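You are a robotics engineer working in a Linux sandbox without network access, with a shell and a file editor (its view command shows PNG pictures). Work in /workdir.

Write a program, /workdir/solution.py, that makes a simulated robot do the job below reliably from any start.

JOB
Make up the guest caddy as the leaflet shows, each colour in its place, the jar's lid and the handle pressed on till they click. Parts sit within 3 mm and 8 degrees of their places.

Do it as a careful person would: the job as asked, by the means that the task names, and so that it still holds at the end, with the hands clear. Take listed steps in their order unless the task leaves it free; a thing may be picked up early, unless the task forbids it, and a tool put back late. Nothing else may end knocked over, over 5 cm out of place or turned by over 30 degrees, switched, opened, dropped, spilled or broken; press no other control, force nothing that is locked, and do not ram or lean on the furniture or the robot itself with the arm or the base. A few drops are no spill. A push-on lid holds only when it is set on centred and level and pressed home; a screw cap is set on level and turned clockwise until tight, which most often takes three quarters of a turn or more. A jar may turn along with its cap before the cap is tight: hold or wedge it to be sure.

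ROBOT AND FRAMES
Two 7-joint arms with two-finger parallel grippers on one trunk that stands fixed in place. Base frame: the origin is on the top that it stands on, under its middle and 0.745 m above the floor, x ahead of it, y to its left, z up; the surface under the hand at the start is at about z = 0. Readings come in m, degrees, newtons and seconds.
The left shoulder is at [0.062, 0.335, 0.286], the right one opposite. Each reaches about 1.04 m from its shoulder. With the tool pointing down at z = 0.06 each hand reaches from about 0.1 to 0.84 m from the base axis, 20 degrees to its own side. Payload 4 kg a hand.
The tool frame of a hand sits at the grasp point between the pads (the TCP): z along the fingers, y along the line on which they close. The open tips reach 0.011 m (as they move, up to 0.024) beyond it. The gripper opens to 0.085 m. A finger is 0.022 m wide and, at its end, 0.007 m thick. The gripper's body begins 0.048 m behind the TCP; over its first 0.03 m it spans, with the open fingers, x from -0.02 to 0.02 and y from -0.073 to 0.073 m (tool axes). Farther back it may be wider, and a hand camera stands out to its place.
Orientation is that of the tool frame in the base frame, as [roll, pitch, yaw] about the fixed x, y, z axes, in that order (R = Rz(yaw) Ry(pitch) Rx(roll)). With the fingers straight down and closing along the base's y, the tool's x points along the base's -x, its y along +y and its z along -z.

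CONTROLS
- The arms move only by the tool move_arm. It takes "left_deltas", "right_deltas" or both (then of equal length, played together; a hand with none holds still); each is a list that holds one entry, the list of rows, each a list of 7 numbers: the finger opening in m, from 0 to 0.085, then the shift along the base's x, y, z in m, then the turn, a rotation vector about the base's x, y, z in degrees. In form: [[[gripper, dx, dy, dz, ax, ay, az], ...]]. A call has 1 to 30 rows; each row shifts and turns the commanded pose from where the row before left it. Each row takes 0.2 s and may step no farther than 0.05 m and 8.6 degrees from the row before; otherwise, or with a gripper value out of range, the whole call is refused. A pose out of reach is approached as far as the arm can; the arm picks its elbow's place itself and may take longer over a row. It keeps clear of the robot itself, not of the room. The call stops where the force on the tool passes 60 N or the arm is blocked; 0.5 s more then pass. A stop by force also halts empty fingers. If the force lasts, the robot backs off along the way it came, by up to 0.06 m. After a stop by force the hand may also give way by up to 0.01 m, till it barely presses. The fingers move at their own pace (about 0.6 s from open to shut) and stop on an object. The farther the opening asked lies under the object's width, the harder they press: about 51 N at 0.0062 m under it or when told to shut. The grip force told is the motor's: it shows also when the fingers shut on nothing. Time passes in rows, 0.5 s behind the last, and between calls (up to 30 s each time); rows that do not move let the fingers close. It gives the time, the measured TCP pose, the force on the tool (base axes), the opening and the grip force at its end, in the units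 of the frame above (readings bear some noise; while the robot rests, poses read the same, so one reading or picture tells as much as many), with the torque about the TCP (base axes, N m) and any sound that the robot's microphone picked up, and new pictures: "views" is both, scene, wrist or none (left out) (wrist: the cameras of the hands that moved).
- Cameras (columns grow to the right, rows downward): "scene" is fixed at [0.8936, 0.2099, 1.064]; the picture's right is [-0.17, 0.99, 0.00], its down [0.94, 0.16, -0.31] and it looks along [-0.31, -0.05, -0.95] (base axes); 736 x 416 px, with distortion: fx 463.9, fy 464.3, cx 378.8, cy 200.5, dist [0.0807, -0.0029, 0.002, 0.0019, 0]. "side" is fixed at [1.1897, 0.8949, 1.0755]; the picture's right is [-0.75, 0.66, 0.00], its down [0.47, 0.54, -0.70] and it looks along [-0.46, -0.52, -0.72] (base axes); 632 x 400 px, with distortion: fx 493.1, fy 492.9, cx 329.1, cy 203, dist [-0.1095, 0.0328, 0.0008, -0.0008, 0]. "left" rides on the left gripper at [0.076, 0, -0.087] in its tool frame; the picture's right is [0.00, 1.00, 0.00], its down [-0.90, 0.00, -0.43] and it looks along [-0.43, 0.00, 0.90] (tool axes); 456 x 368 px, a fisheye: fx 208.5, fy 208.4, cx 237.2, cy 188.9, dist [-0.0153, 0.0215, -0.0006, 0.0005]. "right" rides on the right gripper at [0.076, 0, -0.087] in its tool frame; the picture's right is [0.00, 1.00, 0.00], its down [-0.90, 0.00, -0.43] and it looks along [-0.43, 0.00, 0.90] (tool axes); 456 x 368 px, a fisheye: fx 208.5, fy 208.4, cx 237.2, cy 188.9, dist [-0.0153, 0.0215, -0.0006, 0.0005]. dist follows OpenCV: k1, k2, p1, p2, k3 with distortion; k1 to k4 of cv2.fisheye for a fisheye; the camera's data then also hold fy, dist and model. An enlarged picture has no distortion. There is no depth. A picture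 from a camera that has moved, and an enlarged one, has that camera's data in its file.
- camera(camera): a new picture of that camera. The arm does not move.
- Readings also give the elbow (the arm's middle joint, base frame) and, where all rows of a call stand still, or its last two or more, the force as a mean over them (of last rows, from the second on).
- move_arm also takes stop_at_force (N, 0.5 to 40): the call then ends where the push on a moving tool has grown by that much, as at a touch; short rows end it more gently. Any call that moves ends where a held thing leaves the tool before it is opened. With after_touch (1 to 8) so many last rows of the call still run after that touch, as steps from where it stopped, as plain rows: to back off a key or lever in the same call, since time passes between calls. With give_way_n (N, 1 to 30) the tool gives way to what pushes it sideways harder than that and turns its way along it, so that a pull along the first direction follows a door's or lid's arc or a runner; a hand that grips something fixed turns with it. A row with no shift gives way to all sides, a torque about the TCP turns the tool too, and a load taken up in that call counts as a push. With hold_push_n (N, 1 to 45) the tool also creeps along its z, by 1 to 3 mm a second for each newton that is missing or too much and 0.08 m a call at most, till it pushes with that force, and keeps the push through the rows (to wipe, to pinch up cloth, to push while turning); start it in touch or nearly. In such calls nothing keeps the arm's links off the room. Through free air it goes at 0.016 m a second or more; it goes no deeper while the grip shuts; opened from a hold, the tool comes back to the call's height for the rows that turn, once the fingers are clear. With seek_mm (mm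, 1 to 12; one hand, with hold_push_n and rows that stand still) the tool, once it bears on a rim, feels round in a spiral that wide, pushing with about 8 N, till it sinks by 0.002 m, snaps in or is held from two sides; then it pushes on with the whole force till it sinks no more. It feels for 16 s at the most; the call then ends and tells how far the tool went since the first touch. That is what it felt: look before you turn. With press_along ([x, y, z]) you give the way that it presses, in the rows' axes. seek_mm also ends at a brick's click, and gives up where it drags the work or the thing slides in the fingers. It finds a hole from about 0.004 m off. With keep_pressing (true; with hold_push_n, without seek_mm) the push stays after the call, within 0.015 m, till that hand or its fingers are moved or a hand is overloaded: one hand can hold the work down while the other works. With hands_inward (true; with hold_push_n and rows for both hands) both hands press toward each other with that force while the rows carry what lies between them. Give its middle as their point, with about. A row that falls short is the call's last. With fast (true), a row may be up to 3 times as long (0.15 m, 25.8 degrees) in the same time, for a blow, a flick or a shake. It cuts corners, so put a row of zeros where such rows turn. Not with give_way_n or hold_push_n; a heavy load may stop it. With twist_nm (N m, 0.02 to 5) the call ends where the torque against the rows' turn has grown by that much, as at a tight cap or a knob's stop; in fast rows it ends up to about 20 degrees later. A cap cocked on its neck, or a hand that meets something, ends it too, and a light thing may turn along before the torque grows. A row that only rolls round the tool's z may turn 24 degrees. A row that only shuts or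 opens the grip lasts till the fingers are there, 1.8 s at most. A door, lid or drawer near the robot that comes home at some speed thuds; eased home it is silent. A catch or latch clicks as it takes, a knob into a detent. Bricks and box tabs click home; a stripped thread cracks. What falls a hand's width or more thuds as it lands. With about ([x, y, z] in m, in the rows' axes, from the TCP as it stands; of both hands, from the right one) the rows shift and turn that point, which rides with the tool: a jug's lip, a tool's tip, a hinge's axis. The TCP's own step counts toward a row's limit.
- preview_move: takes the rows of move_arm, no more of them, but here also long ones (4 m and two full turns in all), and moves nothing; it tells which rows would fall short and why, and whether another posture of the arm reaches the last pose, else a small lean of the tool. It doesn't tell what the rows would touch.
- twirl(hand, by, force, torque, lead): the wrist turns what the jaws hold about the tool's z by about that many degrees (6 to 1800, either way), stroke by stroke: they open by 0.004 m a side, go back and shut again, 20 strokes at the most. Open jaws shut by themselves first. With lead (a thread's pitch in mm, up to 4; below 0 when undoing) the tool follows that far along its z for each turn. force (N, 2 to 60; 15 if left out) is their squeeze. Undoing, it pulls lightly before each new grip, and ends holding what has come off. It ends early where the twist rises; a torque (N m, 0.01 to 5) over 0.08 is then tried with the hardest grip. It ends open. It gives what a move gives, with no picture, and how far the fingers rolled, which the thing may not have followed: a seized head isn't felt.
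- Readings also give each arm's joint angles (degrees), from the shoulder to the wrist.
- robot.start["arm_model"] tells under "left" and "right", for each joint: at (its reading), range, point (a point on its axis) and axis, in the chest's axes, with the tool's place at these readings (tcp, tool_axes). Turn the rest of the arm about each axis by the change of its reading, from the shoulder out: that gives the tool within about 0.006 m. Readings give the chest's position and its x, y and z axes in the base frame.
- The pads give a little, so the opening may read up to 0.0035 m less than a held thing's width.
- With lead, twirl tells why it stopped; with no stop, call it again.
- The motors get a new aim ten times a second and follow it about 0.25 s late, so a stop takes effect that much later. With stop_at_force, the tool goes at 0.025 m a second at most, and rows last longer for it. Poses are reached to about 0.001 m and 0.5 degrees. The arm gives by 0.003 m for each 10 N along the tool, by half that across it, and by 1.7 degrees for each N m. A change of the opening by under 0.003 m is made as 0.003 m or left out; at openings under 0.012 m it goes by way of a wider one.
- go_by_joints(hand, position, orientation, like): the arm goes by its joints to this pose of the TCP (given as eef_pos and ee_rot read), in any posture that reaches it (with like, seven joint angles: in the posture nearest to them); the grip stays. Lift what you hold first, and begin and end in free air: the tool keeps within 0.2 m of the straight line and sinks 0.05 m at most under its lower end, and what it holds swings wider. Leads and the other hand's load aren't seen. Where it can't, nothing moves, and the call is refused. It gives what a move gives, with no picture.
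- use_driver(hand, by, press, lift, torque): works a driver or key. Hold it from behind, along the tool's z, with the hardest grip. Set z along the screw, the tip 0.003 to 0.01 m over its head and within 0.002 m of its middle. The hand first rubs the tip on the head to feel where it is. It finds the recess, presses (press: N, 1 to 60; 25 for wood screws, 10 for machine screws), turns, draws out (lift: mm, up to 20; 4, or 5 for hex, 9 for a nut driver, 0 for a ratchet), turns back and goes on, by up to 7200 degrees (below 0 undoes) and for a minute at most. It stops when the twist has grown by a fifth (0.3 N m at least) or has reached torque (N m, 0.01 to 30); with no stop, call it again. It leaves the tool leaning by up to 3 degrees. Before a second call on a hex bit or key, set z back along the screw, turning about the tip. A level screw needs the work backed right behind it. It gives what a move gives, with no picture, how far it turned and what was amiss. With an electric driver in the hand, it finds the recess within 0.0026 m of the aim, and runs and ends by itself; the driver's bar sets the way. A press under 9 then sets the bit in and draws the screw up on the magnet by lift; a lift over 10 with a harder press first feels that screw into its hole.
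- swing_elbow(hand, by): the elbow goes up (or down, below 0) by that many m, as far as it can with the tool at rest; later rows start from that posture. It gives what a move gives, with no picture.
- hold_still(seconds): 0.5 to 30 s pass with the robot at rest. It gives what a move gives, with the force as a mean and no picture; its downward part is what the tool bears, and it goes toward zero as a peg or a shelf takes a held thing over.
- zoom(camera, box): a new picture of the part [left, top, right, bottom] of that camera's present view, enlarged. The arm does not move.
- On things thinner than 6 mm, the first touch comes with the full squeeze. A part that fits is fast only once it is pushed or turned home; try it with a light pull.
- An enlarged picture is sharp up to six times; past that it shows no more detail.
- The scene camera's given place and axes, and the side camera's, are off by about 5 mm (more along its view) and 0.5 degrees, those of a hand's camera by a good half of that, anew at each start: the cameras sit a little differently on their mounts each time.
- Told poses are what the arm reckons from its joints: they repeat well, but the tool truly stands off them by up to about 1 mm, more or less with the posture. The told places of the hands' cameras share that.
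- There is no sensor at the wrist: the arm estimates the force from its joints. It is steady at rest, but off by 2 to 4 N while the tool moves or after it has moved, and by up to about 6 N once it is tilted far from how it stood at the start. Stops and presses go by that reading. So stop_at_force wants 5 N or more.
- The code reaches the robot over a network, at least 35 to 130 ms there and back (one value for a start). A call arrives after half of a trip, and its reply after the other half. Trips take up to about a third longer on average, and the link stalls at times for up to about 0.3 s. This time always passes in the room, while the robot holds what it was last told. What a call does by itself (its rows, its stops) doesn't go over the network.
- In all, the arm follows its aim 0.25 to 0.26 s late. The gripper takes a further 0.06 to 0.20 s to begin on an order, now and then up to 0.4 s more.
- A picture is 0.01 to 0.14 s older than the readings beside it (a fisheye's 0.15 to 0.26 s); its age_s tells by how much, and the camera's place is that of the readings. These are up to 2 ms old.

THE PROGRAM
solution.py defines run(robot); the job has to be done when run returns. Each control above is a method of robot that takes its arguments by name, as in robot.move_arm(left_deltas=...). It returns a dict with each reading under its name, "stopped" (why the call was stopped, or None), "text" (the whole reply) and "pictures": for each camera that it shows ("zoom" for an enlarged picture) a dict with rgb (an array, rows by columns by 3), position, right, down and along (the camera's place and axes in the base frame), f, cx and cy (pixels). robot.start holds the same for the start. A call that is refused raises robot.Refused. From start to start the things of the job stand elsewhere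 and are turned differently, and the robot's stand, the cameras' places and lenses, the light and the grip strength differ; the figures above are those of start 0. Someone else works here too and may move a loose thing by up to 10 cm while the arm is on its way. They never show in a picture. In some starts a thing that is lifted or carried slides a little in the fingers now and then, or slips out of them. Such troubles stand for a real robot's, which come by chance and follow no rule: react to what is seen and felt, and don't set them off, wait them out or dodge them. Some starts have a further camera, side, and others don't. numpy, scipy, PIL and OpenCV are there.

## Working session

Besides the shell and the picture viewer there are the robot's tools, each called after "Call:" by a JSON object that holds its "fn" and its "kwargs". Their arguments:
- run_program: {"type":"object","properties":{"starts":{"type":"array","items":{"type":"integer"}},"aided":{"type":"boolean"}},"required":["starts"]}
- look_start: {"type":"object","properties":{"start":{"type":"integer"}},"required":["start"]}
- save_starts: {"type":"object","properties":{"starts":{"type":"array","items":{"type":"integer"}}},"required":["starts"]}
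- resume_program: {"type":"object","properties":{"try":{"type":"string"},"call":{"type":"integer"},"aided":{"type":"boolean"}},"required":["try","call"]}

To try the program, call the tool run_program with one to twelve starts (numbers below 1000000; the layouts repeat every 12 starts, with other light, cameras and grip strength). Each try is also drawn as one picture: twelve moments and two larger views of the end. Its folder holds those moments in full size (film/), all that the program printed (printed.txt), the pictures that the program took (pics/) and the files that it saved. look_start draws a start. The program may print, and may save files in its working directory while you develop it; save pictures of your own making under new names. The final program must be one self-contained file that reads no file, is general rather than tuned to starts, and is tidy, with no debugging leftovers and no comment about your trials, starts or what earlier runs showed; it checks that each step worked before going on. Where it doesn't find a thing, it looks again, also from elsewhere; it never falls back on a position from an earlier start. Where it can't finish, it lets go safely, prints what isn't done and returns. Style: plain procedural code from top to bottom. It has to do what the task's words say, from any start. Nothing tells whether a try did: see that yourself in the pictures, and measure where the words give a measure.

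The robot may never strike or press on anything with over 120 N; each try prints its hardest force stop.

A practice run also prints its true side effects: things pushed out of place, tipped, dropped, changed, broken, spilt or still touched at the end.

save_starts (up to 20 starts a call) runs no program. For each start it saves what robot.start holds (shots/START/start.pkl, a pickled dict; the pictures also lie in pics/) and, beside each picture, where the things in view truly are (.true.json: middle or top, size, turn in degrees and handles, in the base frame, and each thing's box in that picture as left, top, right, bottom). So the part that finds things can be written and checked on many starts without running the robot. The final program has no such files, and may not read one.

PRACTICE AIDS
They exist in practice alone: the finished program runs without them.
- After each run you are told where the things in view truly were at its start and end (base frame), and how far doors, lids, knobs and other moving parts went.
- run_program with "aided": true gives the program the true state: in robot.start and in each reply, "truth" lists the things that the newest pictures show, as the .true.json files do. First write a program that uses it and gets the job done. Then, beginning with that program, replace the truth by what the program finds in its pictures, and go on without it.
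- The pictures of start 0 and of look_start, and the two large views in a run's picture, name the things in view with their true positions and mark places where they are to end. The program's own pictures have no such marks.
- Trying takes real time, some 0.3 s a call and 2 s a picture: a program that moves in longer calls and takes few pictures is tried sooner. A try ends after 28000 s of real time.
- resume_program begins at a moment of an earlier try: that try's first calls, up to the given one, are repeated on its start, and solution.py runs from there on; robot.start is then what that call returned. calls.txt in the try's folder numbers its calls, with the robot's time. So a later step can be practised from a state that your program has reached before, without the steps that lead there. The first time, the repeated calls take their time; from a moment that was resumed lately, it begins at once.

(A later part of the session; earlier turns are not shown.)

```bash
cd /workdir && cat src/25_find.py
```

```text
# ---------------------------------------------------------------- finding things

def spot_tray(view):
    """The tray's rough pose from a far view: a wooden oblong on the mat, the long divider before it."""
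    cell = 0.005
    x, y = np.meshgrid(np.arange(0.1, 1.0, cell), np.arange(-0.7, 0.7, cell), indexing="ij")
    ground = np.stack([x, y, np.full_like(x, MAT_Z + 0.02)], -1)
    colour = np.log(pixels_at(view, view.soft, ground))
    wood = np.clip(2 * colour[..., 0] - colour[..., 1] - colour[..., 2], -0.1, 0.55)
    wood[~in_sight(view, ground.reshape(-1, 3)).reshape(x.shape)] = 0.2
    u, v = np.meshgrid(*[np.arange(-40, 41) * cell] * 2, indexing="ij")
    best = (-np.inf, None)
    for yaw in range(0, 360, 3):
        a, b = np.moveaxis(carry(frame(yaw=-yaw), np.stack([u, v, 0 * u], -1))[..., :2], -1, 0)
        inside = (np.abs(a) < 0.074) & (np.abs(b) < 0.131)
        border = (np.abs(a) < 0.105) & (np.abs(b) < 0.16) & ~inside
        front, back = [(np.abs(a - s * 0.123) < 0.008) & (np.abs(b) < 0.12) for s in (1, -1)]
        pattern = inside / inside.sum() - border / border.sum() + 0.3 * (front / front.sum() - back / back.sum())
        score = cv2.filter2D(wood, -1, pattern.astype(np.float32))
        at = np.unravel_index(score.argmax(), score.shape)
        if score[at] > best[0]:
            best = (score[at], frame(x[at], y[at], MAT_Z, yaw))
    return best[1], best[0]


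# Colours as logarithms against the mat's: red over green, blue over green, brightness.
PAINTS = {
    "pine": (0.22, -0.25, 0.42), "bamboo": (0.33, -0.41, 0.3), "brown": (0.34, -0.12, -0.25),
    "slate": (0.06, 0.1, -0.3), "white": (0.09, 0.05, 0.7), "lavender": (0.24, 0.32, 0.7),
    "green": (-0.38, -0.34, 0.03), "yellow": (0.22, -0.7, 0.3), "blue": (-0.29, 0.46, 0.08),
    "pink": (0.5, 0.21, 0.42), "teal": (-0.52, 0.03, -0.05), "red": (0.92, -0.07, -0.15),
    "orange": (0.48, -0.56, 0.3), "speckled": (0.09, 0.04, 0.33),
}
GREY = np.array([0.08, 0.05])

# The piece of a model that carries its colour, where that is not the first one.
PAINTED = {"brush": rod((0, 0, 84), 4.2, 58), "soap": block((0, 0, 11), (19, 30, 9)),
           "bottle": rod((0, 0, 42), 12.5, 40), "jar": rod((0, 0, 55), 22, 2)}

ROUND = ("bottle", "jar", "lid")

# Marks from which a fit counts as a sighting, and as beyond doubt.
SEEN, SURE = 0.6, 0.82

# The ways in which a part can rest; the first is upright.
ATTITUDES = {"box": [np.eye(4), turned(0, 90), turned(1, 90)],
             **dict.fromkeys(("bottle", "brush", "jar"), [np.eye(4), turned(0, 90)]),
             **dict.fromkeys(("long divider", "short divider", "handle"), [np.eye(4), turned(1, 90)]),
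             **dict.fromkeys(("lid", "soap"), [np.eye(4)])}
TABLE = (-0.26, -0.5), (0.19, 0.5)


def tints(soft):
    level = 2 * np.log(soft)
    return np.stack([level[..., 0] - level[..., 1], level[..., 2] - level[..., 1], level.mean(-1)], -1)


def note_mat_colour(view):
    points = carry(state.tray, [(x, y, 0) for x in (-0.1, -0.088, 0.088, 0.1) for y in np.linspace(-0.11, 0.11, 12)])
    points = points[in_sight(view, points, [(SHAPES["tray"], state.tray)])]
    if len(points):
        state.mat_tints.setdefault(view.camera, []).extend(tints(pixels_at(view, view.soft, points[None]))[0])


def paint_match(soft, mat, colour):
    """How like that colour the picture's values are, from 0 to 1. Paint may look paler, most of all where it glares."""
    paint, tint = np.array(PAINTS[colour]), tints(soft) - mat
    hue, chroma = paint[:2] - GREY, tint[..., :2] - GREY
    vivid = np.hypot(*hue)
    if vivid < 0.1:
        return np.exp(-0.5 * (((tint - paint) / (0.065, 0.065, 0.4)) ** 2).sum(-1))
    glare = np.clip((soft.max(-1) - 232) / 10, 0, 1)
    share, across = chroma @ hue / vivid ** 2, chroma @ (-hue[1], hue[0]) / vivid
    pale = (share - 1) / (0.25 + 0.03 / vivid + 0.25 * glare * (share < 1))
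    miss = pale ** 2 + (across / (0.05 + 0.08 * vivid + 0.06 * glare)) ** 2 + ((tint[..., 2] - paint[2]) / (0.4 + 0.2 * vivid)) ** 2
    return np.exp(-0.5 * miss) * np.clip(share / 0.15 - 0.8, 0, 1)


def likeness(view, points, colour):
    """How like that colour the view is at the points."""
    alike = paint_match(pixels_at(view, view.soft, points), np.median(state.mat_tints[view.camera], 0), colour)
    if colour == "speckled":
        nearby = [pixels_at(view, view.soft, points + step)[..., 1] for step in CORNERS * (1.5 * MM, 1.5 * MM, 0.5 * MM)]
        alike *= np.minimum(np.std(nearby, 0) / 4, 1)
    return alike


def colour_match(part, pose, views, cover=()):
    middle, half = extent(PAINTED.get(part.kind, SHAPES[part.kind][0]))
    points = carry(pose, middle + np.random.default_rng(0).uniform(-0.7, 0.7, (150, 3)) * half)
    cover = [*cover, (SHAPES["brush"][2:], pose)] if part.kind == "brush" else cover
    found = np.concatenate([likeness(view, points[None], part.colour)[0][in_sight(view, points, cover)]
                            for view in views])
    return found.mean() if len(found) > 20 else 0.0


def ground_under(point):
    x, y, _ = carry(inverse(state.tray), point)
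    if abs(x) < 0.065 and abs(y) < 0.122:
        return MAT_Z + FLOOR * MM
    return MAT_Z if -0.143 < x < 0.154 and abs(y) < 0.409 else 0.0


def lying(kind, attitude):
    """The pose of a model that rests in that attitude on the plane z = 0, its middle over the origin."""
    middle, half = bounds(SHAPES[kind])
    return frame(z=np.abs(attitude[2, :3]) @ half) @ attitude @ frame(*-middle)


def seen_from_above(part, views, grid, heights, top):
    """Maps over the grid: how much of each column has the part's colour, and the edges at height top.

    An edge is a complex number: its strength, and twice the direction across it.
    """
    size = grid.shape[:2]
    column, edges, seen = np.zeros(size), np.zeros(size, complex), np.full(size, 0.01)
    for view in views:
        layer = grid + (0, 0, top)
        coarse = layer[::4, ::4]
        sight = in_sight(view, coarse.reshape(-1, 3)).reshape(coarse.shape[:2]).astype(float)
        if sight.any():
            sight = cv2.resize(sight, size[::-1], interpolation=cv2.INTER_NEAREST)
            dx, dy = np.gradient(pixels_at(view, view.soft, layer), axis=(0, 1))
            slope = ((dx + 1j * dy) ** 2).sum(2)
            edges += sight * slope / (np.abs(slope) + 40)
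            column += sight * np.mean([likeness(view, layer + (0, 0, z - top), part.colour) for z in heights], 0)
            seen += sight
    return [image.astype(np.float32) for image in (column / seen, edges.real / seen, edges.imag / seen)]


def spot(part, views, low, high, attitude, count):
    """The likeliest poses of a part in that attitude, scored by its colour and the outline of its top.

    low and high are the corners of the patch to search, in the tray's frame.
    """
    cell, shape = 0.002, SHAPES[part.kind]
    piece = PAINTED.get(part.kind, shape[0])
    rest = lying(part.kind, attitude)
    middle, half = carry(rest, extent(piece)[0]), np.abs(rest[:3, :3]) @ extent(piece)[1]
    rest = frame(*-middle[:2]) @ rest
    round_top = piece[0] != "box" and abs(rest[2, piece[4]]) > 0.9
    rim, along = outline(shape, carry(inverse(rest), (0, 0, 9)), cell)
    rim, along = carry(rest, rim), along @ rest[:3, :3].T
    top = rim[np.abs(along[:, 2]) < 0.5, 2].max() if part.kind != "handle" else middle[2]
    keep = (np.abs(along[:, 2]) < 0.5) & (np.abs(rim[:, 2] - top) < 0.004)
    rim, along = rim[keep], along[keep]
    size = int((max(np.hypot(*half[:2]), np.hypot(*rim[:, :2].T).max()) + 0.01) / cell)
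    x, y = np.meshgrid(*[np.arange(a - half.max(), b + half.max(), cell) for a, b in zip(low, high)], indexing="ij")
    grid = carry(state.tray, np.stack([x, y, 0 * x - MAT_Z], -1))
    ground = MAT_Z if np.allclose(attitude, np.eye(4)) else MAT_Z / 2
    column, *edges = seen_from_above(part, views, grid, ground + middle[2] + half[2] * np.array([-0.7, 0, 0.8]),
                                     ground + top)
    offsets = np.stack(np.meshgrid(*[np.arange(-size, size + 1) * cell] * 2, 0, indexing="ij"), -1)[:, :, 0]
    yaws = [0] if round_top else np.arange(0, 360, 2.5 if size > 30 else 6)
    yaws = yaws if part.kind in ("bottle", "brush") else yaws[:(len(yaws) + 1) // 2]
    score, best_yaw = np.zeros(x.shape, np.float32), np.zeros(x.shape)
    for yaw in yaws:
        local = np.abs(carry(frame(yaw=-yaw), offsets)[..., :2])
        outside = np.linalg.norm(local, axis=2) - half[0] if round_top else (local - half[:2]).max(2)
        inside, border = [cv2.filter2D(column, -1, np.float32(mask / mask.sum()))
                          for mask in (outside < 0, (outside > 0.001) & (outside < 0.008))]
        pattern = np.zeros(outside.shape, np.complex64)
        cells = np.rint(carry(frame(yaw=yaw), rim)[:, :2] / cell + size).astype(int)
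        np.add.at(pattern, tuple(cells.T), -((along[:, 0] + 1j * along[:, 1]) * np.exp(1j * yaw * DEG)) ** 2 / len(rim))
        outline_match = cv2.filter2D(edges[0], -1, pattern.real) + cv2.filter2D(edges[1], -1, pattern.imag)
        now = np.sqrt(np.maximum(inside, 0)) * (outline_match + 0.5 * (inside - border))
        best_yaw[now > score], score = yaw, np.maximum(score, now)
    for other, pose in standing_models(part):
        local = carry(frame(*-bounds(other)[0]) @ inverse(pose), grid + (0, 0, MAT_Z + 0.01))
        score[(np.abs(local) < bounds(other)[1] + 0.004).all(2)] = 0
    found = []
    while len(found) < count and score.max() > 0.05:
        at = np.unravel_index(score.argmax(), score.shape)
        place = frame(x[at], y[at], ground_under(grid[at]) - MAT_Z, best_yaw[at])
        found.append((state.tray @ place @ rest, score[at]))
        score[np.hypot(x - x[at], y - y[at]) < max(0.02, 0.7 * half[:2].max())] = 0
    return found


def models_near(pose, without):
    return [model for model in standing_models(without) if np.linalg.norm(model[1][:2, 3] - pose[:2, 3]) < 0.2]


def bristle_match(part, pose, views):
    """How well the views show the coloured head and the white bristles where that pose has them."""
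    head, bristles = SHAPES["brush"][1:]
    spread, match = np.random.default_rng(0).uniform(-0.8, 0.8, (80, 3)), 0.0
    for view in views:
        for piece, other, own in ((head, bristles, 1), (bristles, head, -1)):
            points = carry(pose, piece[1] + spread * piece[2])
            points = points[in_sight(view, points, [([other], pose)])]
            if len(points) > 5:
                match += own * likeness(view, points[None], part.colour).mean()
                match -= own * likeness(view, points[None], "white").mean()
    return match


def judge(part, pose, views, doubt):
    """Fits a part to the views from a rough pose. Returns a mark from 0 to 1 and the pose."""
    cover = models_near(pose, part)
    doubt = np.array(doubt, float)
    if part.kind in ROUND and tilt_of(pose) < 20:
        doubt[5] = 0
    pose, support = fit(SHAPES[part.kind], pose, views, doubt, cover=cover)
    if part.kind == "brush":
        spin = max(range(0, 360, 20), key=lambda spin: bristle_match(part, pose @ frame(yaw=spin), views))
        if 30 < spin < 330:
            pose = pose @ frame(yaw=spin)
            pose, support = fit(SHAPES["brush"], pose, views, (3, 3, 3, 1, 1, 25), pose @ frame(z=0.07), cover)
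    return support * min(1, colour_match(part, pose, views, cover) / 0.19), pose


def best_of(findings):
    return max(findings, key=lambda finding: finding[0], default=(0.0, None))


def examine(part, pose, camera, *doubts):
    """Measures a part in an enlarged picture, with the wider doubts if need be. Returns a mark and the pose."""
    view, best = look_at(camera, box_round(SHAPES[part.kind], pose, 0.014)), (0.0, pose)
    for doubt in doubts:
        if best[0] < SURE:
            found = judge(part, pose, [view], doubt)
            best = found if found[0] > best[0] + 0.08 else best
    return best


def search(part, views, low, high, attitudes=None):
    """Looks for a part in a patch, first upright, then tipped over. Returns a mark and the likeliest pose.

    Each likely pose is tested in an enlarged picture from the camera of the last view.
    """
    best = (0.0, None)
    for attitude in attitudes or ATTITUDES.get(part.kind, ATTITUDES["box"]):
        for rough, score in spot(part, views, low, high, attitude, 4):
            mark, pose = judge(part, rough, views, (6, 6, 3, 0, 0, 6))
            if mark > 0.45:
                mark, pose = examine(part, pose, views[-1].camera, (4, 4, 4, 2, 2, 25 if part.kind == "brush" else 4))
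                note('    search', part.name, score, mark, step_between(np.eye(4), inverse(state.tray) @ pose) / (MM, MM, MM, 1, 1, 1))
            best = best_of([best, (mark + min(score, 0.5) / 4 - 0.1, pose)])
            if best[0] > SURE:
                return best
    return best


def inside(shape, pose, points):
    """Which of the points lie within a model's solid pieces."""
    local, within = carry(inverse(pose), points), np.zeros(len(points), bool)
    for piece in filter(extent, shape):
        away = np.abs(local - extent(piece)[0]) / extent(piece)[1]
        slim = np.linalg.norm(np.delete(away, piece[4], 1), axis=1) < 1 if piece[0] in ("rod", "drum") else True
        within |= (away < 1).all(1) & slim
    return within


def mould(part, views, point):
    """Rough poses of a part that lies any way near a point: those in which it fills the space that has its colour."""
    shape, cell, chance = SHAPES[part.kind], 0.004, np.random.default_rng(0)
    middle, half = bounds(shape)
    low = np.r_[point[:2] - 0.07 - half.max(), -2 * cell]
    size = (np.array([2 * (point[0] - low[0])] * 2 + [0.17]) / cell).astype(int)
    cells = low + cell * np.indices(size).reshape(3, -1).T
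    cover = models_near(frame(*point), part)
    sights = [in_sight(view, cells, cover) for view in views]
    colours = [likeness(view, cells.reshape(size[0], -1, 3), part.colour).ravel() for view in views]
    space = ((np.array(sights) * colours).sum(0) + 0.05) / (np.sum(sights, 0) + 0.5)
    solid = np.any([inside(*model, cells) for model in cover if model[1] is not (part.host and part.host.pose)], 0)
    space[solid | (cells[:, 2] < ground_under(point) - 0.009)] = -0.2

    cloud = middle + chance.uniform(-1, 1, (30000, 3)) * (half + 0.009)
    filled = inside(shape, np.eye(4), cloud)
    gap = cKDTree(cloud[filled]).query(cloud)[0]
    probes = np.vstack([cloud[filled][:90], cloud[(gap > 0.005) & (gap < 0.009)][:60]]) - middle
    weights = np.r_[np.full(90, 1 / 90), np.full(60, -0.7 / 60)]

    def fill(places, turns):
        where = (np.einsum("nij,pj->npi", turns.as_matrix(), probes) + places[:, None] - low) / cell
        return map_coordinates(space.reshape(size), np.moveaxis(where, 2, 0), order=1) @ weights

    odds = np.maximum(space, 0) ** 4
    places, turns = cells[chance.choice(len(cells), 20000, p=odds / odds.sum())], Rotation.random(20000, 0)
    order = np.argsort(-fill(places, turns))[:60]
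    for spread in 0.85 ** np.arange(16):
        jolt = chance.normal(0, spread, (60, 50, 6)) * chance.uniform(0, 1, (60, 50, 6)) * np.repeat([0.015, 0.5], 3)
        jolt[:, 0] = 0
        jolt, order = jolt.reshape(-1, 6), np.repeat(order, 50)
        places, turns = places[order] + jolt[:, :3], turns[order] * Rotation.from_rotvec(jolt[:, 3:] * half.min() ** 0.5 / np.roll(half, 1) ** 0.25 / np.roll(half, 2) ** 0.25)
        scores = fill(places, turns)
        order = scores.reshape(60, 50).argmax(1) + 50 * np.arange(60)
    poses = []
    for k in order[np.argsort(-scores[order])]:
        pose = twist(np.r_[places[k], turns[k].as_rotvec()]) @ frame(*-middle)
        corners = box_round(shape, pose, 0)
        if all(cKDTree(box_round(shape, other, 0)).query(corners)[0].max() > 0.016 for other in poses):
            poses.append(pose)
    return poses[:5]


def far_views(low, high):
    """Enlarged pictures of a patch from the scene camera."""
    edges = np.linspace(low[1], high[1], int((high[1] - low[1]) / 0.4) + 2)
    return [look_at("scene", carry(state.tray, [(x, y, z) for x in (low[0], high[0]) for y in (a - 0.03, b + 0.03)
                                                for z in (0, 0.12)])) for a, b in zip(edges, edges[1:])]
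```

```bash
cd /workdir && cat src/30_motion.py
```

```text
# ---------------------------------------------------------------- moving

SLIDE = 0.016
UP = np.array([0.0, 0.0, 1.0])


def tool_pose(hand):
    pose = np.eye(4)
    pose[:3, :3] = Rotation.from_euler("xyz", state.now[hand + "_ee_rot"], degrees=True).as_matrix()
    pose[:3, 3] = state.now[hand + "_eef_pos"]
    return pose


def width_of(hand):
    return float(np.clip(state.now[hand + "_width"], 0, OPEN))


def step_between(start, end):
    return np.r_[end[:3, 3] - start[:3, 3], turn_between(start, end)]


def stepped(pose, step):
    """The pose shifted by step[:3] and turned in its place by step[3:] (degrees), in base axes."""
    pose = pose.copy()
    pose[:3, :3] = Rotation.from_rotvec(step[3:], degrees=True).as_matrix() @ pose[:3, :3]
    pose[:3, 3] += step[:3]
    return pose


def send(hand, steps, **options):
    """One call of the arm, with the opening that the hand was last given. Returns why it stopped."""
    rows = [[float(state.opening[hand]), *map(float, step)] for step in steps]
    ask("move_arm", **{hand + "_deltas": [rows]}, views="none", **options)
    return state.now["stopped"]


def wrist_of(pose):
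    return carry(pose, (0, 0, -HAND_LENGTH))


def high_elbow(hand, pose):
    """The highest place that the elbow can have with the tool at that pose."""
    axis = wrist_of(pose) - SHOULDER[hand]
    length = np.linalg.norm(axis)
    axis, along = axis / length, (UPPER_ARM ** 2 - FOREARM ** 2 + length ** 2) / (2 * length)
    up = UP - axis[2] * axis
    return SHOULDER[hand] + along * axis + np.sqrt(max(UPPER_ARM ** 2 - along ** 2, 0)) * up / np.linalg.norm(up)


def lift_elbow(hand):
    """Swings the elbow back up when it has sagged to the side, where the arm could brush the leaflet."""
    elbow, axis = state.now[hand + "_elbow"] - SHOULDER[hand], wrist_of(tool_pose(hand)) - SHOULDER[hand]
    axis /= np.linalg.norm(axis)
    out = elbow - (elbow @ axis) * axis
    sag = np.linalg.norm(out) * np.hypot(*axis[:2]) - out[2]
    if sag > 0.012:
        ask("swing_elbow", hand=hand, by=float(sag))


def spaced(poses):
    """The steps from pose to pose, cut to what the arm takes in one row."""
    steps = []
    for step in map(step_between, poses, poses[1:]):
        count = int(max(np.linalg.norm(step[:3]) / 0.035, np.linalg.norm(step[3:]) / 7)) + 1
        steps += [step / count] * count
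    return steps


def follow(hand, poses):
    """Moves the tool through free air, straight from pose to pose. Returns why it stopped, if it did."""
    path = list(accumulate(spaced([tool_pose(hand), *poses]), stepped, initial=tool_pose(hand)))
    for leg in np.array_split(path[1:], len(path) // 18 + 1):
        if send(hand, spaced([tool_pose(hand), *leg])):
            return state.now["stopped"]
        lift_elbow(hand)
    return None


def settle(hand, goal, within=0.25):
    """Brings the tool exactly to a pose in free air, to within so many mm.

    The arm skips steps under a millimetre or half a degree, so it goes out and comes back.
    """
    detour = np.array([3 * MM, 3 * MM, 5 * MM, 1.5, 1.5, 1.5])
    for _ in range(5):
        miss = step_between(tool_pose(hand), goal)
        if np.abs(miss[:3] * (1, 1, 0.5)).max() < within * MM and np.abs(miss[3:]).max() < within / 2:
            return
        path = [tool_pose(hand), stepped(goal, detour), raised(goal, detour[2]), raised(goal, detour[2] / 2), goal, goal]
        if send(hand, spaced(path)):
            return


def creep(hand, shift, force):
    """Goes by that shift, slowly at both ends, or till it meets that force. Returns why it stopped, if it did."""
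    depth = np.linalg.norm(shift)
    shares = np.ones(int(np.clip(depth / (2.2 * MM), 1, 26)))
    shares[8:-4] += max(0, depth / (2.2 * MM) - len(shares)) / max(1, len(shares) - 12)
    return send(hand, np.outer(shares / shares.sum(), np.r_[shift, 0, 0, 0]), stop_at_force=force)


def draw(hand, shift):
    """Goes by that shift at an easy pace, as out of a hole."""
    count = int(np.linalg.norm(shift) / 0.008) + 1
    return send(hand, np.tile(np.r_[shift, 0, 0, 0] / count, (count, 1)))


def pause(hand):
    send(hand, np.zeros((2, 6)))


def set_opening(hand, opening):
    state.opening[hand] = float(np.clip(opening, 0, OPEN))
    pause(hand)


def bearing(hand, point):
    return np.degrees(np.arctan2(*(point[:2] - SHOULDER[hand][:2])[::-1]))


def wrist_turn(hand, pose):
    """The tool's heading from the arm's line, from -360 to 0; the wrist's stop lies at both ends."""
    return (yaw_of(pose) - bearing(hand, wrist_of(pose))) % 360 - 360


def stretch(hand, pose):
    return np.linalg.norm(wrist_of(pose) - SHOULDER[hand])


def reaches(hand, pose):
    """Whether the arm gets there with its elbow up and its wrist's joints clear of their stops."""
    if not (0.3 < stretch(hand, pose) < ARM_REACH and -340 < wrist_turn(hand, pose) < -20):
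        return False
    x, y, z = (wrist_of(pose) - high_elbow(hand, pose)) @ pose[:3, :3] / FOREARM
    return -0.38 < z < 0.97 and abs(np.arctan2(y, x)) < 160 * DEG


def top_points(shape, pose, spacing=3 * MM):
    """Points all over the upward faces of a model."""
    found = []
    for piece in filter(extent, shape):
        middle, half = extent(piece)
        k = np.abs(pose[2, :3]).argmax()
        spans = [np.linspace(-h, h, int(2 * h / spacing) + 2) for h in half]
        spans[k] = half[k] * np.sign(pose[2, k])
        points = np.stack(np.meshgrid(*spans), -1).reshape(-1, 3)
        if piece[0] in ("rod", "drum") and piece[4] == k:
            flat = np.arange(3) != k
            points[:, flat] *= piece[2] / np.maximum(np.linalg.norm(points[:, flat], axis=1), piece[2])[:, None]
        found.append(middle + points)
    return carry(pose, np.vstack(found))


def frame_points(shape):
    """Points along the edges of the boxes round a model's pieces."""
    boxes = [("box", *extent(piece)) for piece in shape if extent(piece)]
    return outline(boxes, None, 0.012)[0]


def leaflet_points():
    """The space behind the mat where the leaflet leans."""
    rise, y = np.meshgrid(np.linspace(0, 1, 60), np.linspace(-0.3, 0.3, 75))
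    slope = np.stack([-0.157 - 0.11 * rise, y, 0.3 * rise - MAT_Z], -1).reshape(-1, 3)
    return carry(state.tray, np.vstack([slope - (back, 0, 0) for back in (0, 0.05, 0.1)]))


def standing_models(without=None):
    """Model and pose of the tray and of every part that has been found and is not in a hand."""
    parts = [p for p in state.parts if p.pose is not None and p is not without and not p.hand]
    return [(SHAPES["tray"], state.tray)] + [(SHAPES[p.kind], p.pose) for p in parts]


def load_of(hand):
    return next((part for part in state.parts if part.hand == hand), None)


def obstacles(without=None):
    """Points on top of all that the working hand has to keep clear of, the other hand with a load included."""
    models = standing_models(without) + [(STANDS["tray"], state.tray)]
    models += [(STANDS[part.kind], part.stand) for part in state.parts if part.stand is not None]
    for part in state.parts:
        if part.hand not in (None, state.working):
            models.append((gripper_shape(part.width), tool_pose(part.hand)))
            models += [(SHAPES[part.kind], part.pose)] * (part is not without)
    return np.vstack([top_points(*model) for model in models] + [leaflet_points()])


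def route(hand, goal, grounds):
    """Poses from here to the goal, high enough for the hand and its load, which may slide, to clear the ground."""
    start, load = tool_pose(hand), load_of(hand)
    body = frame_points(gripper_shape(state.opening[hand]))
    if load:
        carried = carry(load.in_hand, frame_points(SHAPES[load.kind]))
        body = np.vstack([body, carried, carried - SLIDE * start[2, :3]])
    roll = state.now[hand + "_joint angles"][6]
    turn, told_turn = wrist_turn(hand, start), -180 - roll if hand == "left" else roll - 180
    turn += 360 * round((told_turn - turn) / 360)
    spin = bearing(hand, wrist_of(goal)) + wrist_turn(hand, goal) - bearing(hand, wrist_of(start)) - turn
    rest = step_between(stepped(start, np.r_[0, 0, 0, 0, 0, spin]), goal)
    count = int(max(np.linalg.norm(rest[:2]) / 0.025, abs(spin) / 6, np.linalg.norm(rest[3:]) / 4)) + 2
    poses = [stepped(stepped(stepped(start, np.r_[0, 0, 0, 0, 0, spin]), rest * share),
                     np.r_[0, 0, 0, 0, 0, spin * (share - 1)]) for share in np.linspace(0, 1, count)]
    heights = []
    for pose in poses:
        points = carry(pose, body)
        cells = np.clip((points[:, :2] / 0.005 + 250).astype(int), 0, 499)
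        heights.append(pose[2, 3] + (grounds[cells[:, 0], cells[:, 1]] - points[:, 2]).max() + 0.015)
    heights[0], heights[-1] = max(heights[0], start[2, 3]), max(heights[-1], goal[2, 3])
    heights = np.minimum(np.maximum.accumulate(heights), np.maximum.accumulate(heights[::-1])[::-1])
    return [raised(pose, height - pose[2, 3]) for pose, height in zip(poses, heights)] + [goal]


def ground_map():
    """Heights of all that stands on the table, in cells of 5 mm, spread by a safe margin."""
    grounds = np.full((500, 500), state.least_height, np.float32)
    points = obstacles()
    cells = np.clip((points[:, :2] / 0.005 + 250).astype(int), 0, 499)
    np.maximum.at(grounds, tuple(cells.T), points[:, 2])
    return cv2.dilate(grounds, cv2.getStructuringElement(cv2.MORPH_ELLIPSE, (11, 11)))


def travel(hand, goal):
    """Goes to the goal over all that is in the way, and higher after a stop. Ends early if the load is lost."""
    for extra in (0, 0.04, 0.08):
        stop = follow(hand, route(hand, goal, ground_map() + extra))
        if not stop or "left the tool" in stop:
            return
    raise Stuck("the arm is blocked")


def parking_pose(hand):
    side = np.sign(SHOULDER[hand][1])
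    return pointing_down(0.38, side * 0.6, 0.36, side * 40 - 90)


def use(hand):
    """Makes this the working hand and gets the other one out of its way, unless that holds a part out to it."""
    if state.working not in (None, hand) and not load_of(state.working):
        travel(state.working, parking_pose(state.working))
    state.working = hand


def viewing_pose(hand, point, height, turn, ahead=0.03):
    """A pose from which the hand's camera sees the point, with the wrist turned that far."""
    pose = pointing_down(*point[:2], height, bearing(hand, point) + turn)
    pose = pose @ frame(-ahead)
    away = pose[:2, 3] - SHOULDER[hand][:2]
    limit = np.sqrt((ARM_REACH - 0.003) ** 2 - (height + HAND_LENGTH - SHOULDER[hand][2]) ** 2)
    pose[:2, 3] = SHOULDER[hand][:2] + away * np.clip(np.linalg.norm(away), 0.3, limit) / np.linalg.norm(away)
    return pose


# ---------------------------------------------------------------- truing the cameras on the tray

def true_hand_camera(hand):
    """Finds how the camera sits on the hand, and the tray's place, from looks at four headings."""
    shape = SHAPES["tray"]
    marks = np.array([(x, y, 0.03) for x in (-0.07, 0, 0.07) for y in (-0.13, 0, 0.13)])
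    views = []
    for turn, along in ((-45, 0.05), (-135, -0.05), (-225, 0.05), (-315, -0.05)):
        travel(hand, viewing_pose(hand, carry(state.tray, (0, along, 0)), 0.21, turn))
        pause(hand)
        views.append(look_at(hand, box_round(shape, state.tray, 0.012)))
    for doubt in ((14, 14, 6, 1, 1, 2), (4, 4, 3, 0.6, 0.6, 0.8), (2, 2, 2, 0.5, 0.5, 0.5)):
        fits = [(view, *fit(shape, state.tray, [view], doubt)) for view in views]
        sights = [(view, project(view.lens, view.pose, carry(pose, marks))) for view, pose, support in fits if support > 0.6]
        if len(sights) < 3:
            return False

        def misses(guess):
            points = carry(state.tray @ frame(guess[6], guess[7], 0, guess[8]), marks)
            pixels = [project(view.lens, view.told @ twist(guess[:6]), points) - seen for view, seen in sights]
            return np.r_[np.ravel(pixels), guess[:3] / (5 * MM), guess[3:6] / (0.5 * DEG)]

        guess = least_squares(misses, np.zeros(9), loss="soft_l1", f_scale=0.5).x
        state.mount[hand], state.tray = twist(guess[:6]), state.tray @ frame(guess[6], guess[7], 0, guess[8])
        for view in views:
            view.pose = view.told @ state.mount[hand]
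    for view in views:
        note_mat_colour(view)
    return True


def see_tray(camera):
    """The tray's pose as a fixed camera sees it, and how well the model fits."""
    shape = SHAPES["tray"]
    view = look_at(camera, box_round(shape, state.tray, 0.03))
    return (*fit(shape, state.tray, [view], (28, 28, 12, 1, 1, 5)), view)


def true_fixed_camera(camera):
    seen, support, view = see_tray(camera)
    if support > 0.6:
        view.pose = state.tray @ inverse(seen) @ view.pose
        state.mount[camera] = inverse(view.told) @ view.pose
        note_mat_colour(view)
    return support > 0.6
```

```bash
cd /workdir && cat src/40_plan.py src/45_look.py
```

```text
# ---------------------------------------------------------------- choosing a grasp

# Headings of the jaws in a part's frame: closing along its x, along its y, or any way.
ALONG_X, ALONG_Y, ANY_WAY = (90, 270), (0, 180), range(0, 360, 15)

# Ways to take a part from its top, the better first: the headings of the jaws, the width between
# them, and where the finger tips' middle lies: y and z (mm).
GRIPS = {
    "long divider": [(ALONG_X, 6, y, 13) for y in (0, -15, 15, -52, 52)],
    "short divider": [(ALONG_X, 6, s * y, z) for y, z in ((19, 13), (28, 13), (45, 20)) for s in (-1, 1)],
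    "bottle block": [(ALONG_X, 58, 0, 35.5), (ALONG_Y, 82, 0, 35.5)],
    "brush block": [(ALONG_X, 58, 0, 35.5), (ALONG_Y, 57, 0, 35.5)],
    "dish": [(ALONG_Y, 82, 0, 35.5), (ALONG_X, 58, 0, 35.5)],
    "bottle": [(ANY_WAY, 27, 0, 47), (ANY_WAY, 22, 0, 68)],
    "brush": [(ALONG_Y, 9.2, 0, 106)],
    "jar": [(ANY_WAY, 56, 0, 36), (ANY_WAY, 56, 0, 45)],
    "lid": [(ANY_WAY, 55, 0, 2.5)],
    "soap": [(ALONG_X, 40, 0, 9.5), (ALONG_Y, 62, 0, 9.5)],
    "carton": [(ALONG_X, 55, 0, 50), (ALONG_X, 55, 0, 57), (ALONG_Y, 40, 0, 55)],
    "handle": [(ALONG_X, 18, 0, 115)],
}


def symmetries(kind):
    return [frame(yaw=yaw) for yaw in range(0, 360, 15 if kind in ROUND else 360 if kind == "brush" else 180)]


def grasps(part, lean):
    """The tool's poses in the part's frame, leaning by that much to either side, each with its width and rank.

    The tool leans about the jaws' line, but about the bar on the handle. A leaning tool takes a brush by its shaft.
    """
    by_shaft = part.kind == "brush" and lean > 0
    for rank, (headings, width, y, z) in enumerate([(ANY_WAY, 10, 0, 80)] if by_shaft else GRIPS[part.kind]):
        for heading in headings:
            for side in {lean, -lean}:
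                tips = frame(0, y * MM, z * MM, heading) @ turned(1, 180) @ turned(0 if part.kind == "handle" else 1, side)
                yield backed(tips, tip_of(width * MM) + by_shaft * 0.008 * np.sin(lean * DEG)), width * MM, rank


def clearance(tool, width, opening, points):
    """The least gap between the points and the room that the hand sweeps on its way to that pose.

    A gap ahead of the hand counts fourfold, as the way in is watched by force.
    """
    near = np.linalg.norm(points[:, :2] - tool[:2, 3], axis=1) < 0.13 + 0.3 * np.hypot(*tool[:2, 2])
    local = carry(inverse(tool), points[near]) - (0, 0, tip_of(width) - tip_of(opening))
    least = 0.01
    for _, middle, half in gripper_shape(opening):
        gap = np.abs(local - middle) - half
        gap[:, 2] = 4 * (local[:, 2] - middle[2] - half[2])
        corners = carry(tool, middle + CORNERS * half + (0, 0, tip_of(width) - tip_of(opening)))
        least = min(least, gap.max(1).min(initial=1), 4 * (corners[:, 2].min() - ground_under(corners.mean(0))))
    return least


def ease(hand, tool, width, opening, points):
    """How well the hand can work at a pose: above 0 if it can, and higher with room and reach to spare."""
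    if tool[2, 2] > -0.6 or not (reaches(hand, tool) and reaches(hand, raised(tool, 0.06))):
        return -1.0
    gap = clearance(tool, width, opening, points) / MM
    if gap < 0.3:
        return gap - 1.3
    strain = max(0, stretch(hand, tool) - 0.6) * 10 + max(0, abs(wrist_turn(hand, tool) + 180) - 110) / 60
    return 3 + min(gap, 5) - strain - abs(wrist_turn(hand, tool) + 180) / 1000


def release_opening(width):
    return float(np.clip(width + 5 * MM, 0.013, OPEN))


def ways_to_take(part, pose, choices, hands):
    """Those of the grasps with which one of the hands can take the part at that pose."""
    points, ways = obstacles(part), []
    for hand in hands:
        for grasp, width, rank in choices:
            for opening in (min(OPEN, width + 13 * MM), min(OPEN, width + 6 * MM)):
                taking = ease(hand, pose @ grasp, width, opening, points)
                if taking > 0:
                    ways.append(SimpleNamespace(part=part, pose=pose, hand=hand, grasp=grasp, width=width, rank=rank,
                                                opening=opening, taking=taking + 150 * (opening - width)))
    return ways


def best_plan(ways, goals, purpose):
    """The best pair of a way to take a part and a goal to put it at, or None."""
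    points, best, known = ways and obstacles(ways[0].part), None, {}
    for way in ways:
        for goal in goals:
            tool = goal @ way.grasp
            key = (way.hand, way.width, *np.rint(tool[:3].ravel() * 5000).astype(int))
            if key not in known:
                known[key] = ease(way.hand, tool, way.width, release_opening(way.width), points)
            merit = min(way.taking, known[key] + 2) + 0.3 * (way.taking + known[key]) - way.rank
            merit += (way.hand == state.working) / 2 - np.linalg.norm(turn_between(way.pose, goal)) / 150
            if known[key] > 0 and (not best or merit > best.merit):
                best = SimpleNamespace(**vars(way), goal=goal, merit=merit, purpose=purpose)
    return best


def goal_of(part):
    """Where a part is to be, given where the thing that takes it is."""
    if not part.host:
        return state.tray @ part.place
    return (part.host.pose if part.host.done else goal_of(part.host)) @ part.place


def direct_plan(part, pose, hands=HANDS, lean=0):
    ways = ways_to_take(part, pose, list(grasps(part, lean)), hands)
    return best_plan(ways, [goal_of(part) @ turn for turn in symmetries(part.kind)], "place")


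def free_spots(part):
    """Upright poses for the part on the mat with room round them, the best first and well apart."""
    near = cKDTree(obstacles(part)[:, :2])
    x, y = np.meshgrid(np.arange(-0.11, 0.13, 0.02), np.arange(-0.38, 0.39, 0.02))
    half = bounds(SHAPES[part.kind])[1]
    footprint = np.stack(np.meshgrid(np.linspace(-1, 1, 5), np.linspace(-1, 1, 11), 0), -1).reshape(-1, 3) * half
    spots = []
    for yaw in (0,) if part.kind in ROUND else (0, 90, 45, 135):
        points = np.c_[x.ravel(), y.ravel(), 0 * x.ravel()][:, None] + carry(frame(yaw=yaw), footprint)
        on_mat = (np.abs(points[..., :2] - (0.005, 0)) < (0.143, 0.404)).all(2)
        in_tray = (np.abs(points[..., :2]) < (0.08, 0.14)).all(2)
        room = near.query(carry(state.tray, points)[..., :2])[0].min(1) * (on_mat & ~in_tray).all(1)
        spots += [(min(r, 0.04) - 0.03 * np.hypot(a, b), a, b, yaw) for r, a, b in zip(room, x.flat, y.flat) if r > 0.01]
    chosen = []
    for _, a, b, yaw in sorted(spots, reverse=True):
        if all(np.hypot(a - other[0], b - other[1]) > 0.035 or yaw != other[3] for other in chosen):
            chosen.append((a, b, 0, yaw))
    return [state.tray @ frame(*spot_) for spot_ in chosen]


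def rests(part):
    """Poses in which the part can be left standing: in its own stand, or free on the mat if it stands by itself."""
    return [part.stand] * (part.stand is not None) + ([] if part.kind in ("brush", "handle") else free_spots(part))


def ferry_plan(part, hands=HANDS):
    """A way to stand the part upright where a hand can take it from to its place."""
    places = [rest for rest in rests(part) if np.linalg.norm((rest - part.pose)[:3, 3]) > 0.01 or tilt_of(part.pose) > 10]
    for lean in (0, 15, 30, 45):
        ways = sorted(ways_to_take(part, part.pose, list(grasps(part, lean)), hands), key=lambda way: way.rank - way.taking)
        within = [rest for rest in places if any(stretch(way.hand, raised(rest, 0.1) @ turned(1, 180)) < 0.85 for way in ways)]
        for rest in within[:60]:
            spins = symmetries("bottle" if part.kind == "brush" else part.kind)
            plan = best_plan(ways[:40], [rest @ turn for turn in spins], "rest")
            if plan and plan.merit > 5 and direct_plan(part, plan.goal):
                return plan
    return None


def offering_pose(hand):
    """Where a hand holds a part out to the other one: level, its fingers toward it, its camera ahead."""
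    side = np.sign(SHOULDER[hand][1])
    return pointing_down(0.46, -0.03 * side, 0.37, 180) @ turned(0, 90 * side)


def offer_plan(part):
    """A way to take a divider that lies flat by its edges, so that the other hand can then take it by its faces."""
    if "divider" not in part.kind:
        return None
    ways, end = [], bounds(SHAPES[part.kind])[1][1]
    for hand in HANDS:
        choices = []
        for yaw in (0, 180):
            for rank, (depth, along) in enumerate((d, y) for d in (0.009, 0.0018) for y in (0.8, 0.67, 0.55)):
                tips = frame(yaw=yaw + 90) @ frame(along * end, 0, 0.017)
                tips[:3, :3] = tips[:3, :3] @ offering_pose(hand)[:3, :3]
                choices.append((backed(tips, tip_of(0.034) - depth), 0.034, rank / 3))
        ways += ways_to_take(part, part.pose, choices, [hand])
    best = max(ways, key=lambda way: way.taking - way.rank, default=None)
    return best and SimpleNamespace(**vars(best), merit=best.taking, purpose="offer")


def own_plan(part):
    """The next move with the part itself toward its place, the simplest first."""
    plan = direct_plan(part, part.pose)
    for lean in (15, 30, 45) * (part.kind == "handle"):
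        plan = plan or direct_plan(part, part.pose, lean=lean)
    return plan or ferry_plan(part) or offer_plan(part) or direct_plan(part, part.pose, lean=45)


def clearing_plan(part):
    """A neighbour that stands in the way of taking the part, and a way to stand it elsewhere."""
    loose = [other for other in state.parts if other is not part and other.pose is not None and not other.done]
    for other in sorted(loose, key=lambda other: np.linalg.norm(middle_of(other) - middle_of(part)))[:4]:
        pose, other.pose = other.pose, None
        helps = own_plan(part)
        other.pose = pose
        plan = helps and ferry_plan(other)
        if plan:
            return plan
    return None


# ---------------------------------------------------------------- keeping track of the parts

def look_closely(part, *doubts):
    """Measures a part with the working hand's camera. Returns whether it is about where it was thought."""
    mark, pose = examine(part, part.pose, state.working, *doubts)
    part.pose, part.sure = (pose, True) if mark > SEEN else (part.pose, False)
    return part.sure


def view_from_above(point, radius, turn, ahead):
    """Takes the working hand over a point and gives its camera's view of what lies round it."""
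    hand = state.working
    state.opening[hand] = OPEN
    travel(hand, viewing_pose(hand, point, 0.12 + 0.7 * radius, turn, ahead))
    pause(hand)
    return look_at(hand, np.r_[point[:2], 0.04] + CORNERS * (radius, radius, 0.02))


def look_round(part, point):
    """Searches for the part near a point: from above, and unless it plainly stands there, from three sides.

    Returns a mark and the likeliest pose.
    """
    distance = {hand: np.linalg.norm(point - SHOULDER[hand]) - 0.15 * (hand == state.working) for hand in HANDS}
    use(min(HANDS, key=distance.get))
    hand, middle = state.working, carry(inverse(state.tray), point)[:2]
    turn = np.clip(wrist_turn(hand, tool_pose(hand)), -320, -40)
    view = view_from_above(point, 0.13, turn, 0.045)
    guesses = [pose for pose in (part.stand, goal_of(part)) if pose is not None]
    best = best_of(examine(part, pose, hand, (4, 4, 4, 3, 3, 20 if part.kind == "brush" else 4))
                   for pose in guesses if np.linalg.norm(pose[:2, 3] - point[:2]) < 0.05)
    if best[0] < SURE:
        best = best_of([best, search(part, [view], middle - 0.13, middle + 0.13)])
    if best[0] > SURE and tilt_of(best[1]) < 10:
        return best
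    shape, findings = SHAPES[part.kind], []
    centre = frame(*bounds(shape)[0])
    point = point if best[0] < SEEN or np.linalg.norm((best[1] @ centre)[:2, 3] - point[:2]) < 0.04 else ((best[1] @ centre)[:3, 3] + point) / 2
    turns = sorted((-60, -180, -300), reverse=turn > -180)
    views = [view_from_above(point, 0.06 + bounds(shape)[1].max(), turn, -0.015) for turn in turns]
    dump('round', part, views, point, best)
    for rough in mould(part, views, point) + [best[1]] * (best[0] > 0.4):
        mark, pose = judge(part, rough, views, (7, 7, 9, 12, 12, 12))
        flips = [pose @ centre @ turned(axis, 180) @ inverse(centre) for axis in range(3)] * (mark > 0.45)
        findings += [judge(part, flip, views, (3, 3, 3, 4, 4, 4)) for flip in [pose] + flips]
    return best_of((mark + 0.02 * pose[2, 2], pose) for mark, pose in findings)


def find_again(part):
    """Looks for a part that is not where it was: nearby first, then all over, from one camera after another."""
    mark, pose = (0.0, None) if part.pose is None else look_round(part, middle_of(part))
    if mark < 0.7:
        use(None)
        far_mark, far_pose = search(part, far_views(*TABLE), *TABLE)
        if far_mark > SURE and tilt_of(far_pose) < 10:
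            mark, pose = far_mark, far_pose
        elif far_mark > 0.45:
            mark, pose = best_of([(mark, pose), look_round(part, carry(far_pose, bounds(SHAPES[part.kind])[0]))])
    for x, y in ((x, y) for y in (0.36, 0.18, 0, -0.18, -0.36) for x in (-0.09, 0.08)):
        if mark < SEEN:
            mark, pose = look_round(part, carry(state.tray, (x, y, 0)))
    part.pose, part.sure = pose if mark > SEEN else None, True
    note('find_again', part.name, mark, part.pose is not None and step_between(np.eye(4), inverse(state.tray) @ part.pose) / (MM, MM, MM, 1, 1, 1))


def notice_moves(without):
    """Follows up the loose parts that someone has moved. Returns whether there were any."""
    hand, moved = state.working, False
    cameras = [far_views(*TABLE), [look(hand)]]
    for part in state.parts:
        if part is without or part.done or part.pose is None or part.stand is not None:
            continue
        corners = box_round(SHAPES[part.kind], part.pose, -0.004)
        seeing = [views for views in cameras if np.any([in_sight(view, corners) for view in views], 0).mean() > 0.7]
        if not seeing or any(judge(part, part.pose, views, (4, 4, 2, 0, 0, 3))[0] > 0.7 for views in seeing):
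            continue
        middle = carry(inverse(state.tray), middle_of(part))[:2]
        mark, pose = best_of(search(part, views, middle - 0.12, middle + 0.12, [np.eye(4)]) for views in cameras)
        note('  doubted', part.name, mark, pose is not None and step_between(part.pose, pose) / (MM, MM, MM, 1, 1, 1))
        if mark > 0.72 and np.abs(box_round(SHAPES[part.kind], pose, 0).mean(0) - corners.mean(0)).max() > 0.005:
            part.pose, moved = pose, True
    return moved


def measure_in_hand(part):
    """Measures how the part sits between the pads, where it may have slid or swung. Returns by how many degrees."""
    hand, shape = part.hand, SHAPES[part.kind]
    tool = tool_pose(hand)
    pivot, cover, before = tool @ frame(z=tip_of(part.width) - 0.009), models_near(tool, part), tool @ part.in_hand
    view = look_at(hand, box_round(shape, before, 0.012))
    pose, support = fit(shape, before, [view], (3, 2, 3, 1.8, 3, 1.5), pivot, cover)
    tries = [((3, 2, 20, 1.8, 6, 1.5), 0)] * (support < 0.88)
    tries += [((8, 2, 20, 2, 14, 2), swing) for swing in (0, -22, 22, -45, 45, -68, 68, -90, 90)]
    for doubt, swing in tries:
        if doubt[0] > 3 and support > 0.7:
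            break
        if doubt[0] > 3 and swing == 0:
            view = look_at(hand, pivot[:3, 3] + CORNERS * bounds(shape)[1].max() * 1.3)
        rough = pivot @ turned(1, swing) @ inverse(pivot) @ before
        found = fit(shape, rough, [view], doubt, pivot, cover)
        pose, support = found if found[1] > support + 0.08 else (pose, support)
    if support > SEEN:
        part.in_hand = inverse(tool) @ pose
    return np.linalg.norm(turn_between(before, tool @ part.in_hand))


def measure_host(part):
    """Measures the tray, or the part that takes this one, with the camera of the hand that brings it."""
    hand, host = part.hand, part.host
    shape, pose = (SHAPES[host.kind], host.pose) if host else (SHAPES["tray"], state.tray)
    cover = [model for model in standing_models(host) if model[0] is not shape or host]
    cover.append((SHAPES[part.kind], tool_pose(hand) @ part.in_hand))
    view = look_at(hand, box_round(shape, pose, 0.004))
    pose, support = fit(shape, pose, [view], (3.5, 3.5, 1.5, 0.3, 0.3, 1.5 if host else 0.7), cover=cover)
    if support > SEEN and host:
        host.pose = pose
    elif support > SEEN:
        state.tray = pose


def in_place(part, proud=2.0):
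    """Whether the part was seen at its place, standing at most so many mm too high."""
    if part.pose is None or part.hand or not part.sure:
        return False
    middle = frame(*bounds(SHAPES[part.kind])[0])
    misses = [step_between(goal_of(part) @ turn @ middle, part.pose @ middle) for turn in symmetries(part.kind)]
    return any(np.abs(miss[:2]).max() < 2.6 * MM and -3 * MM < miss[2] < proud * MM
               and np.linalg.norm(miss[3:]) < (9 if part.kind in ROUND else 6) for miss in misses)
```

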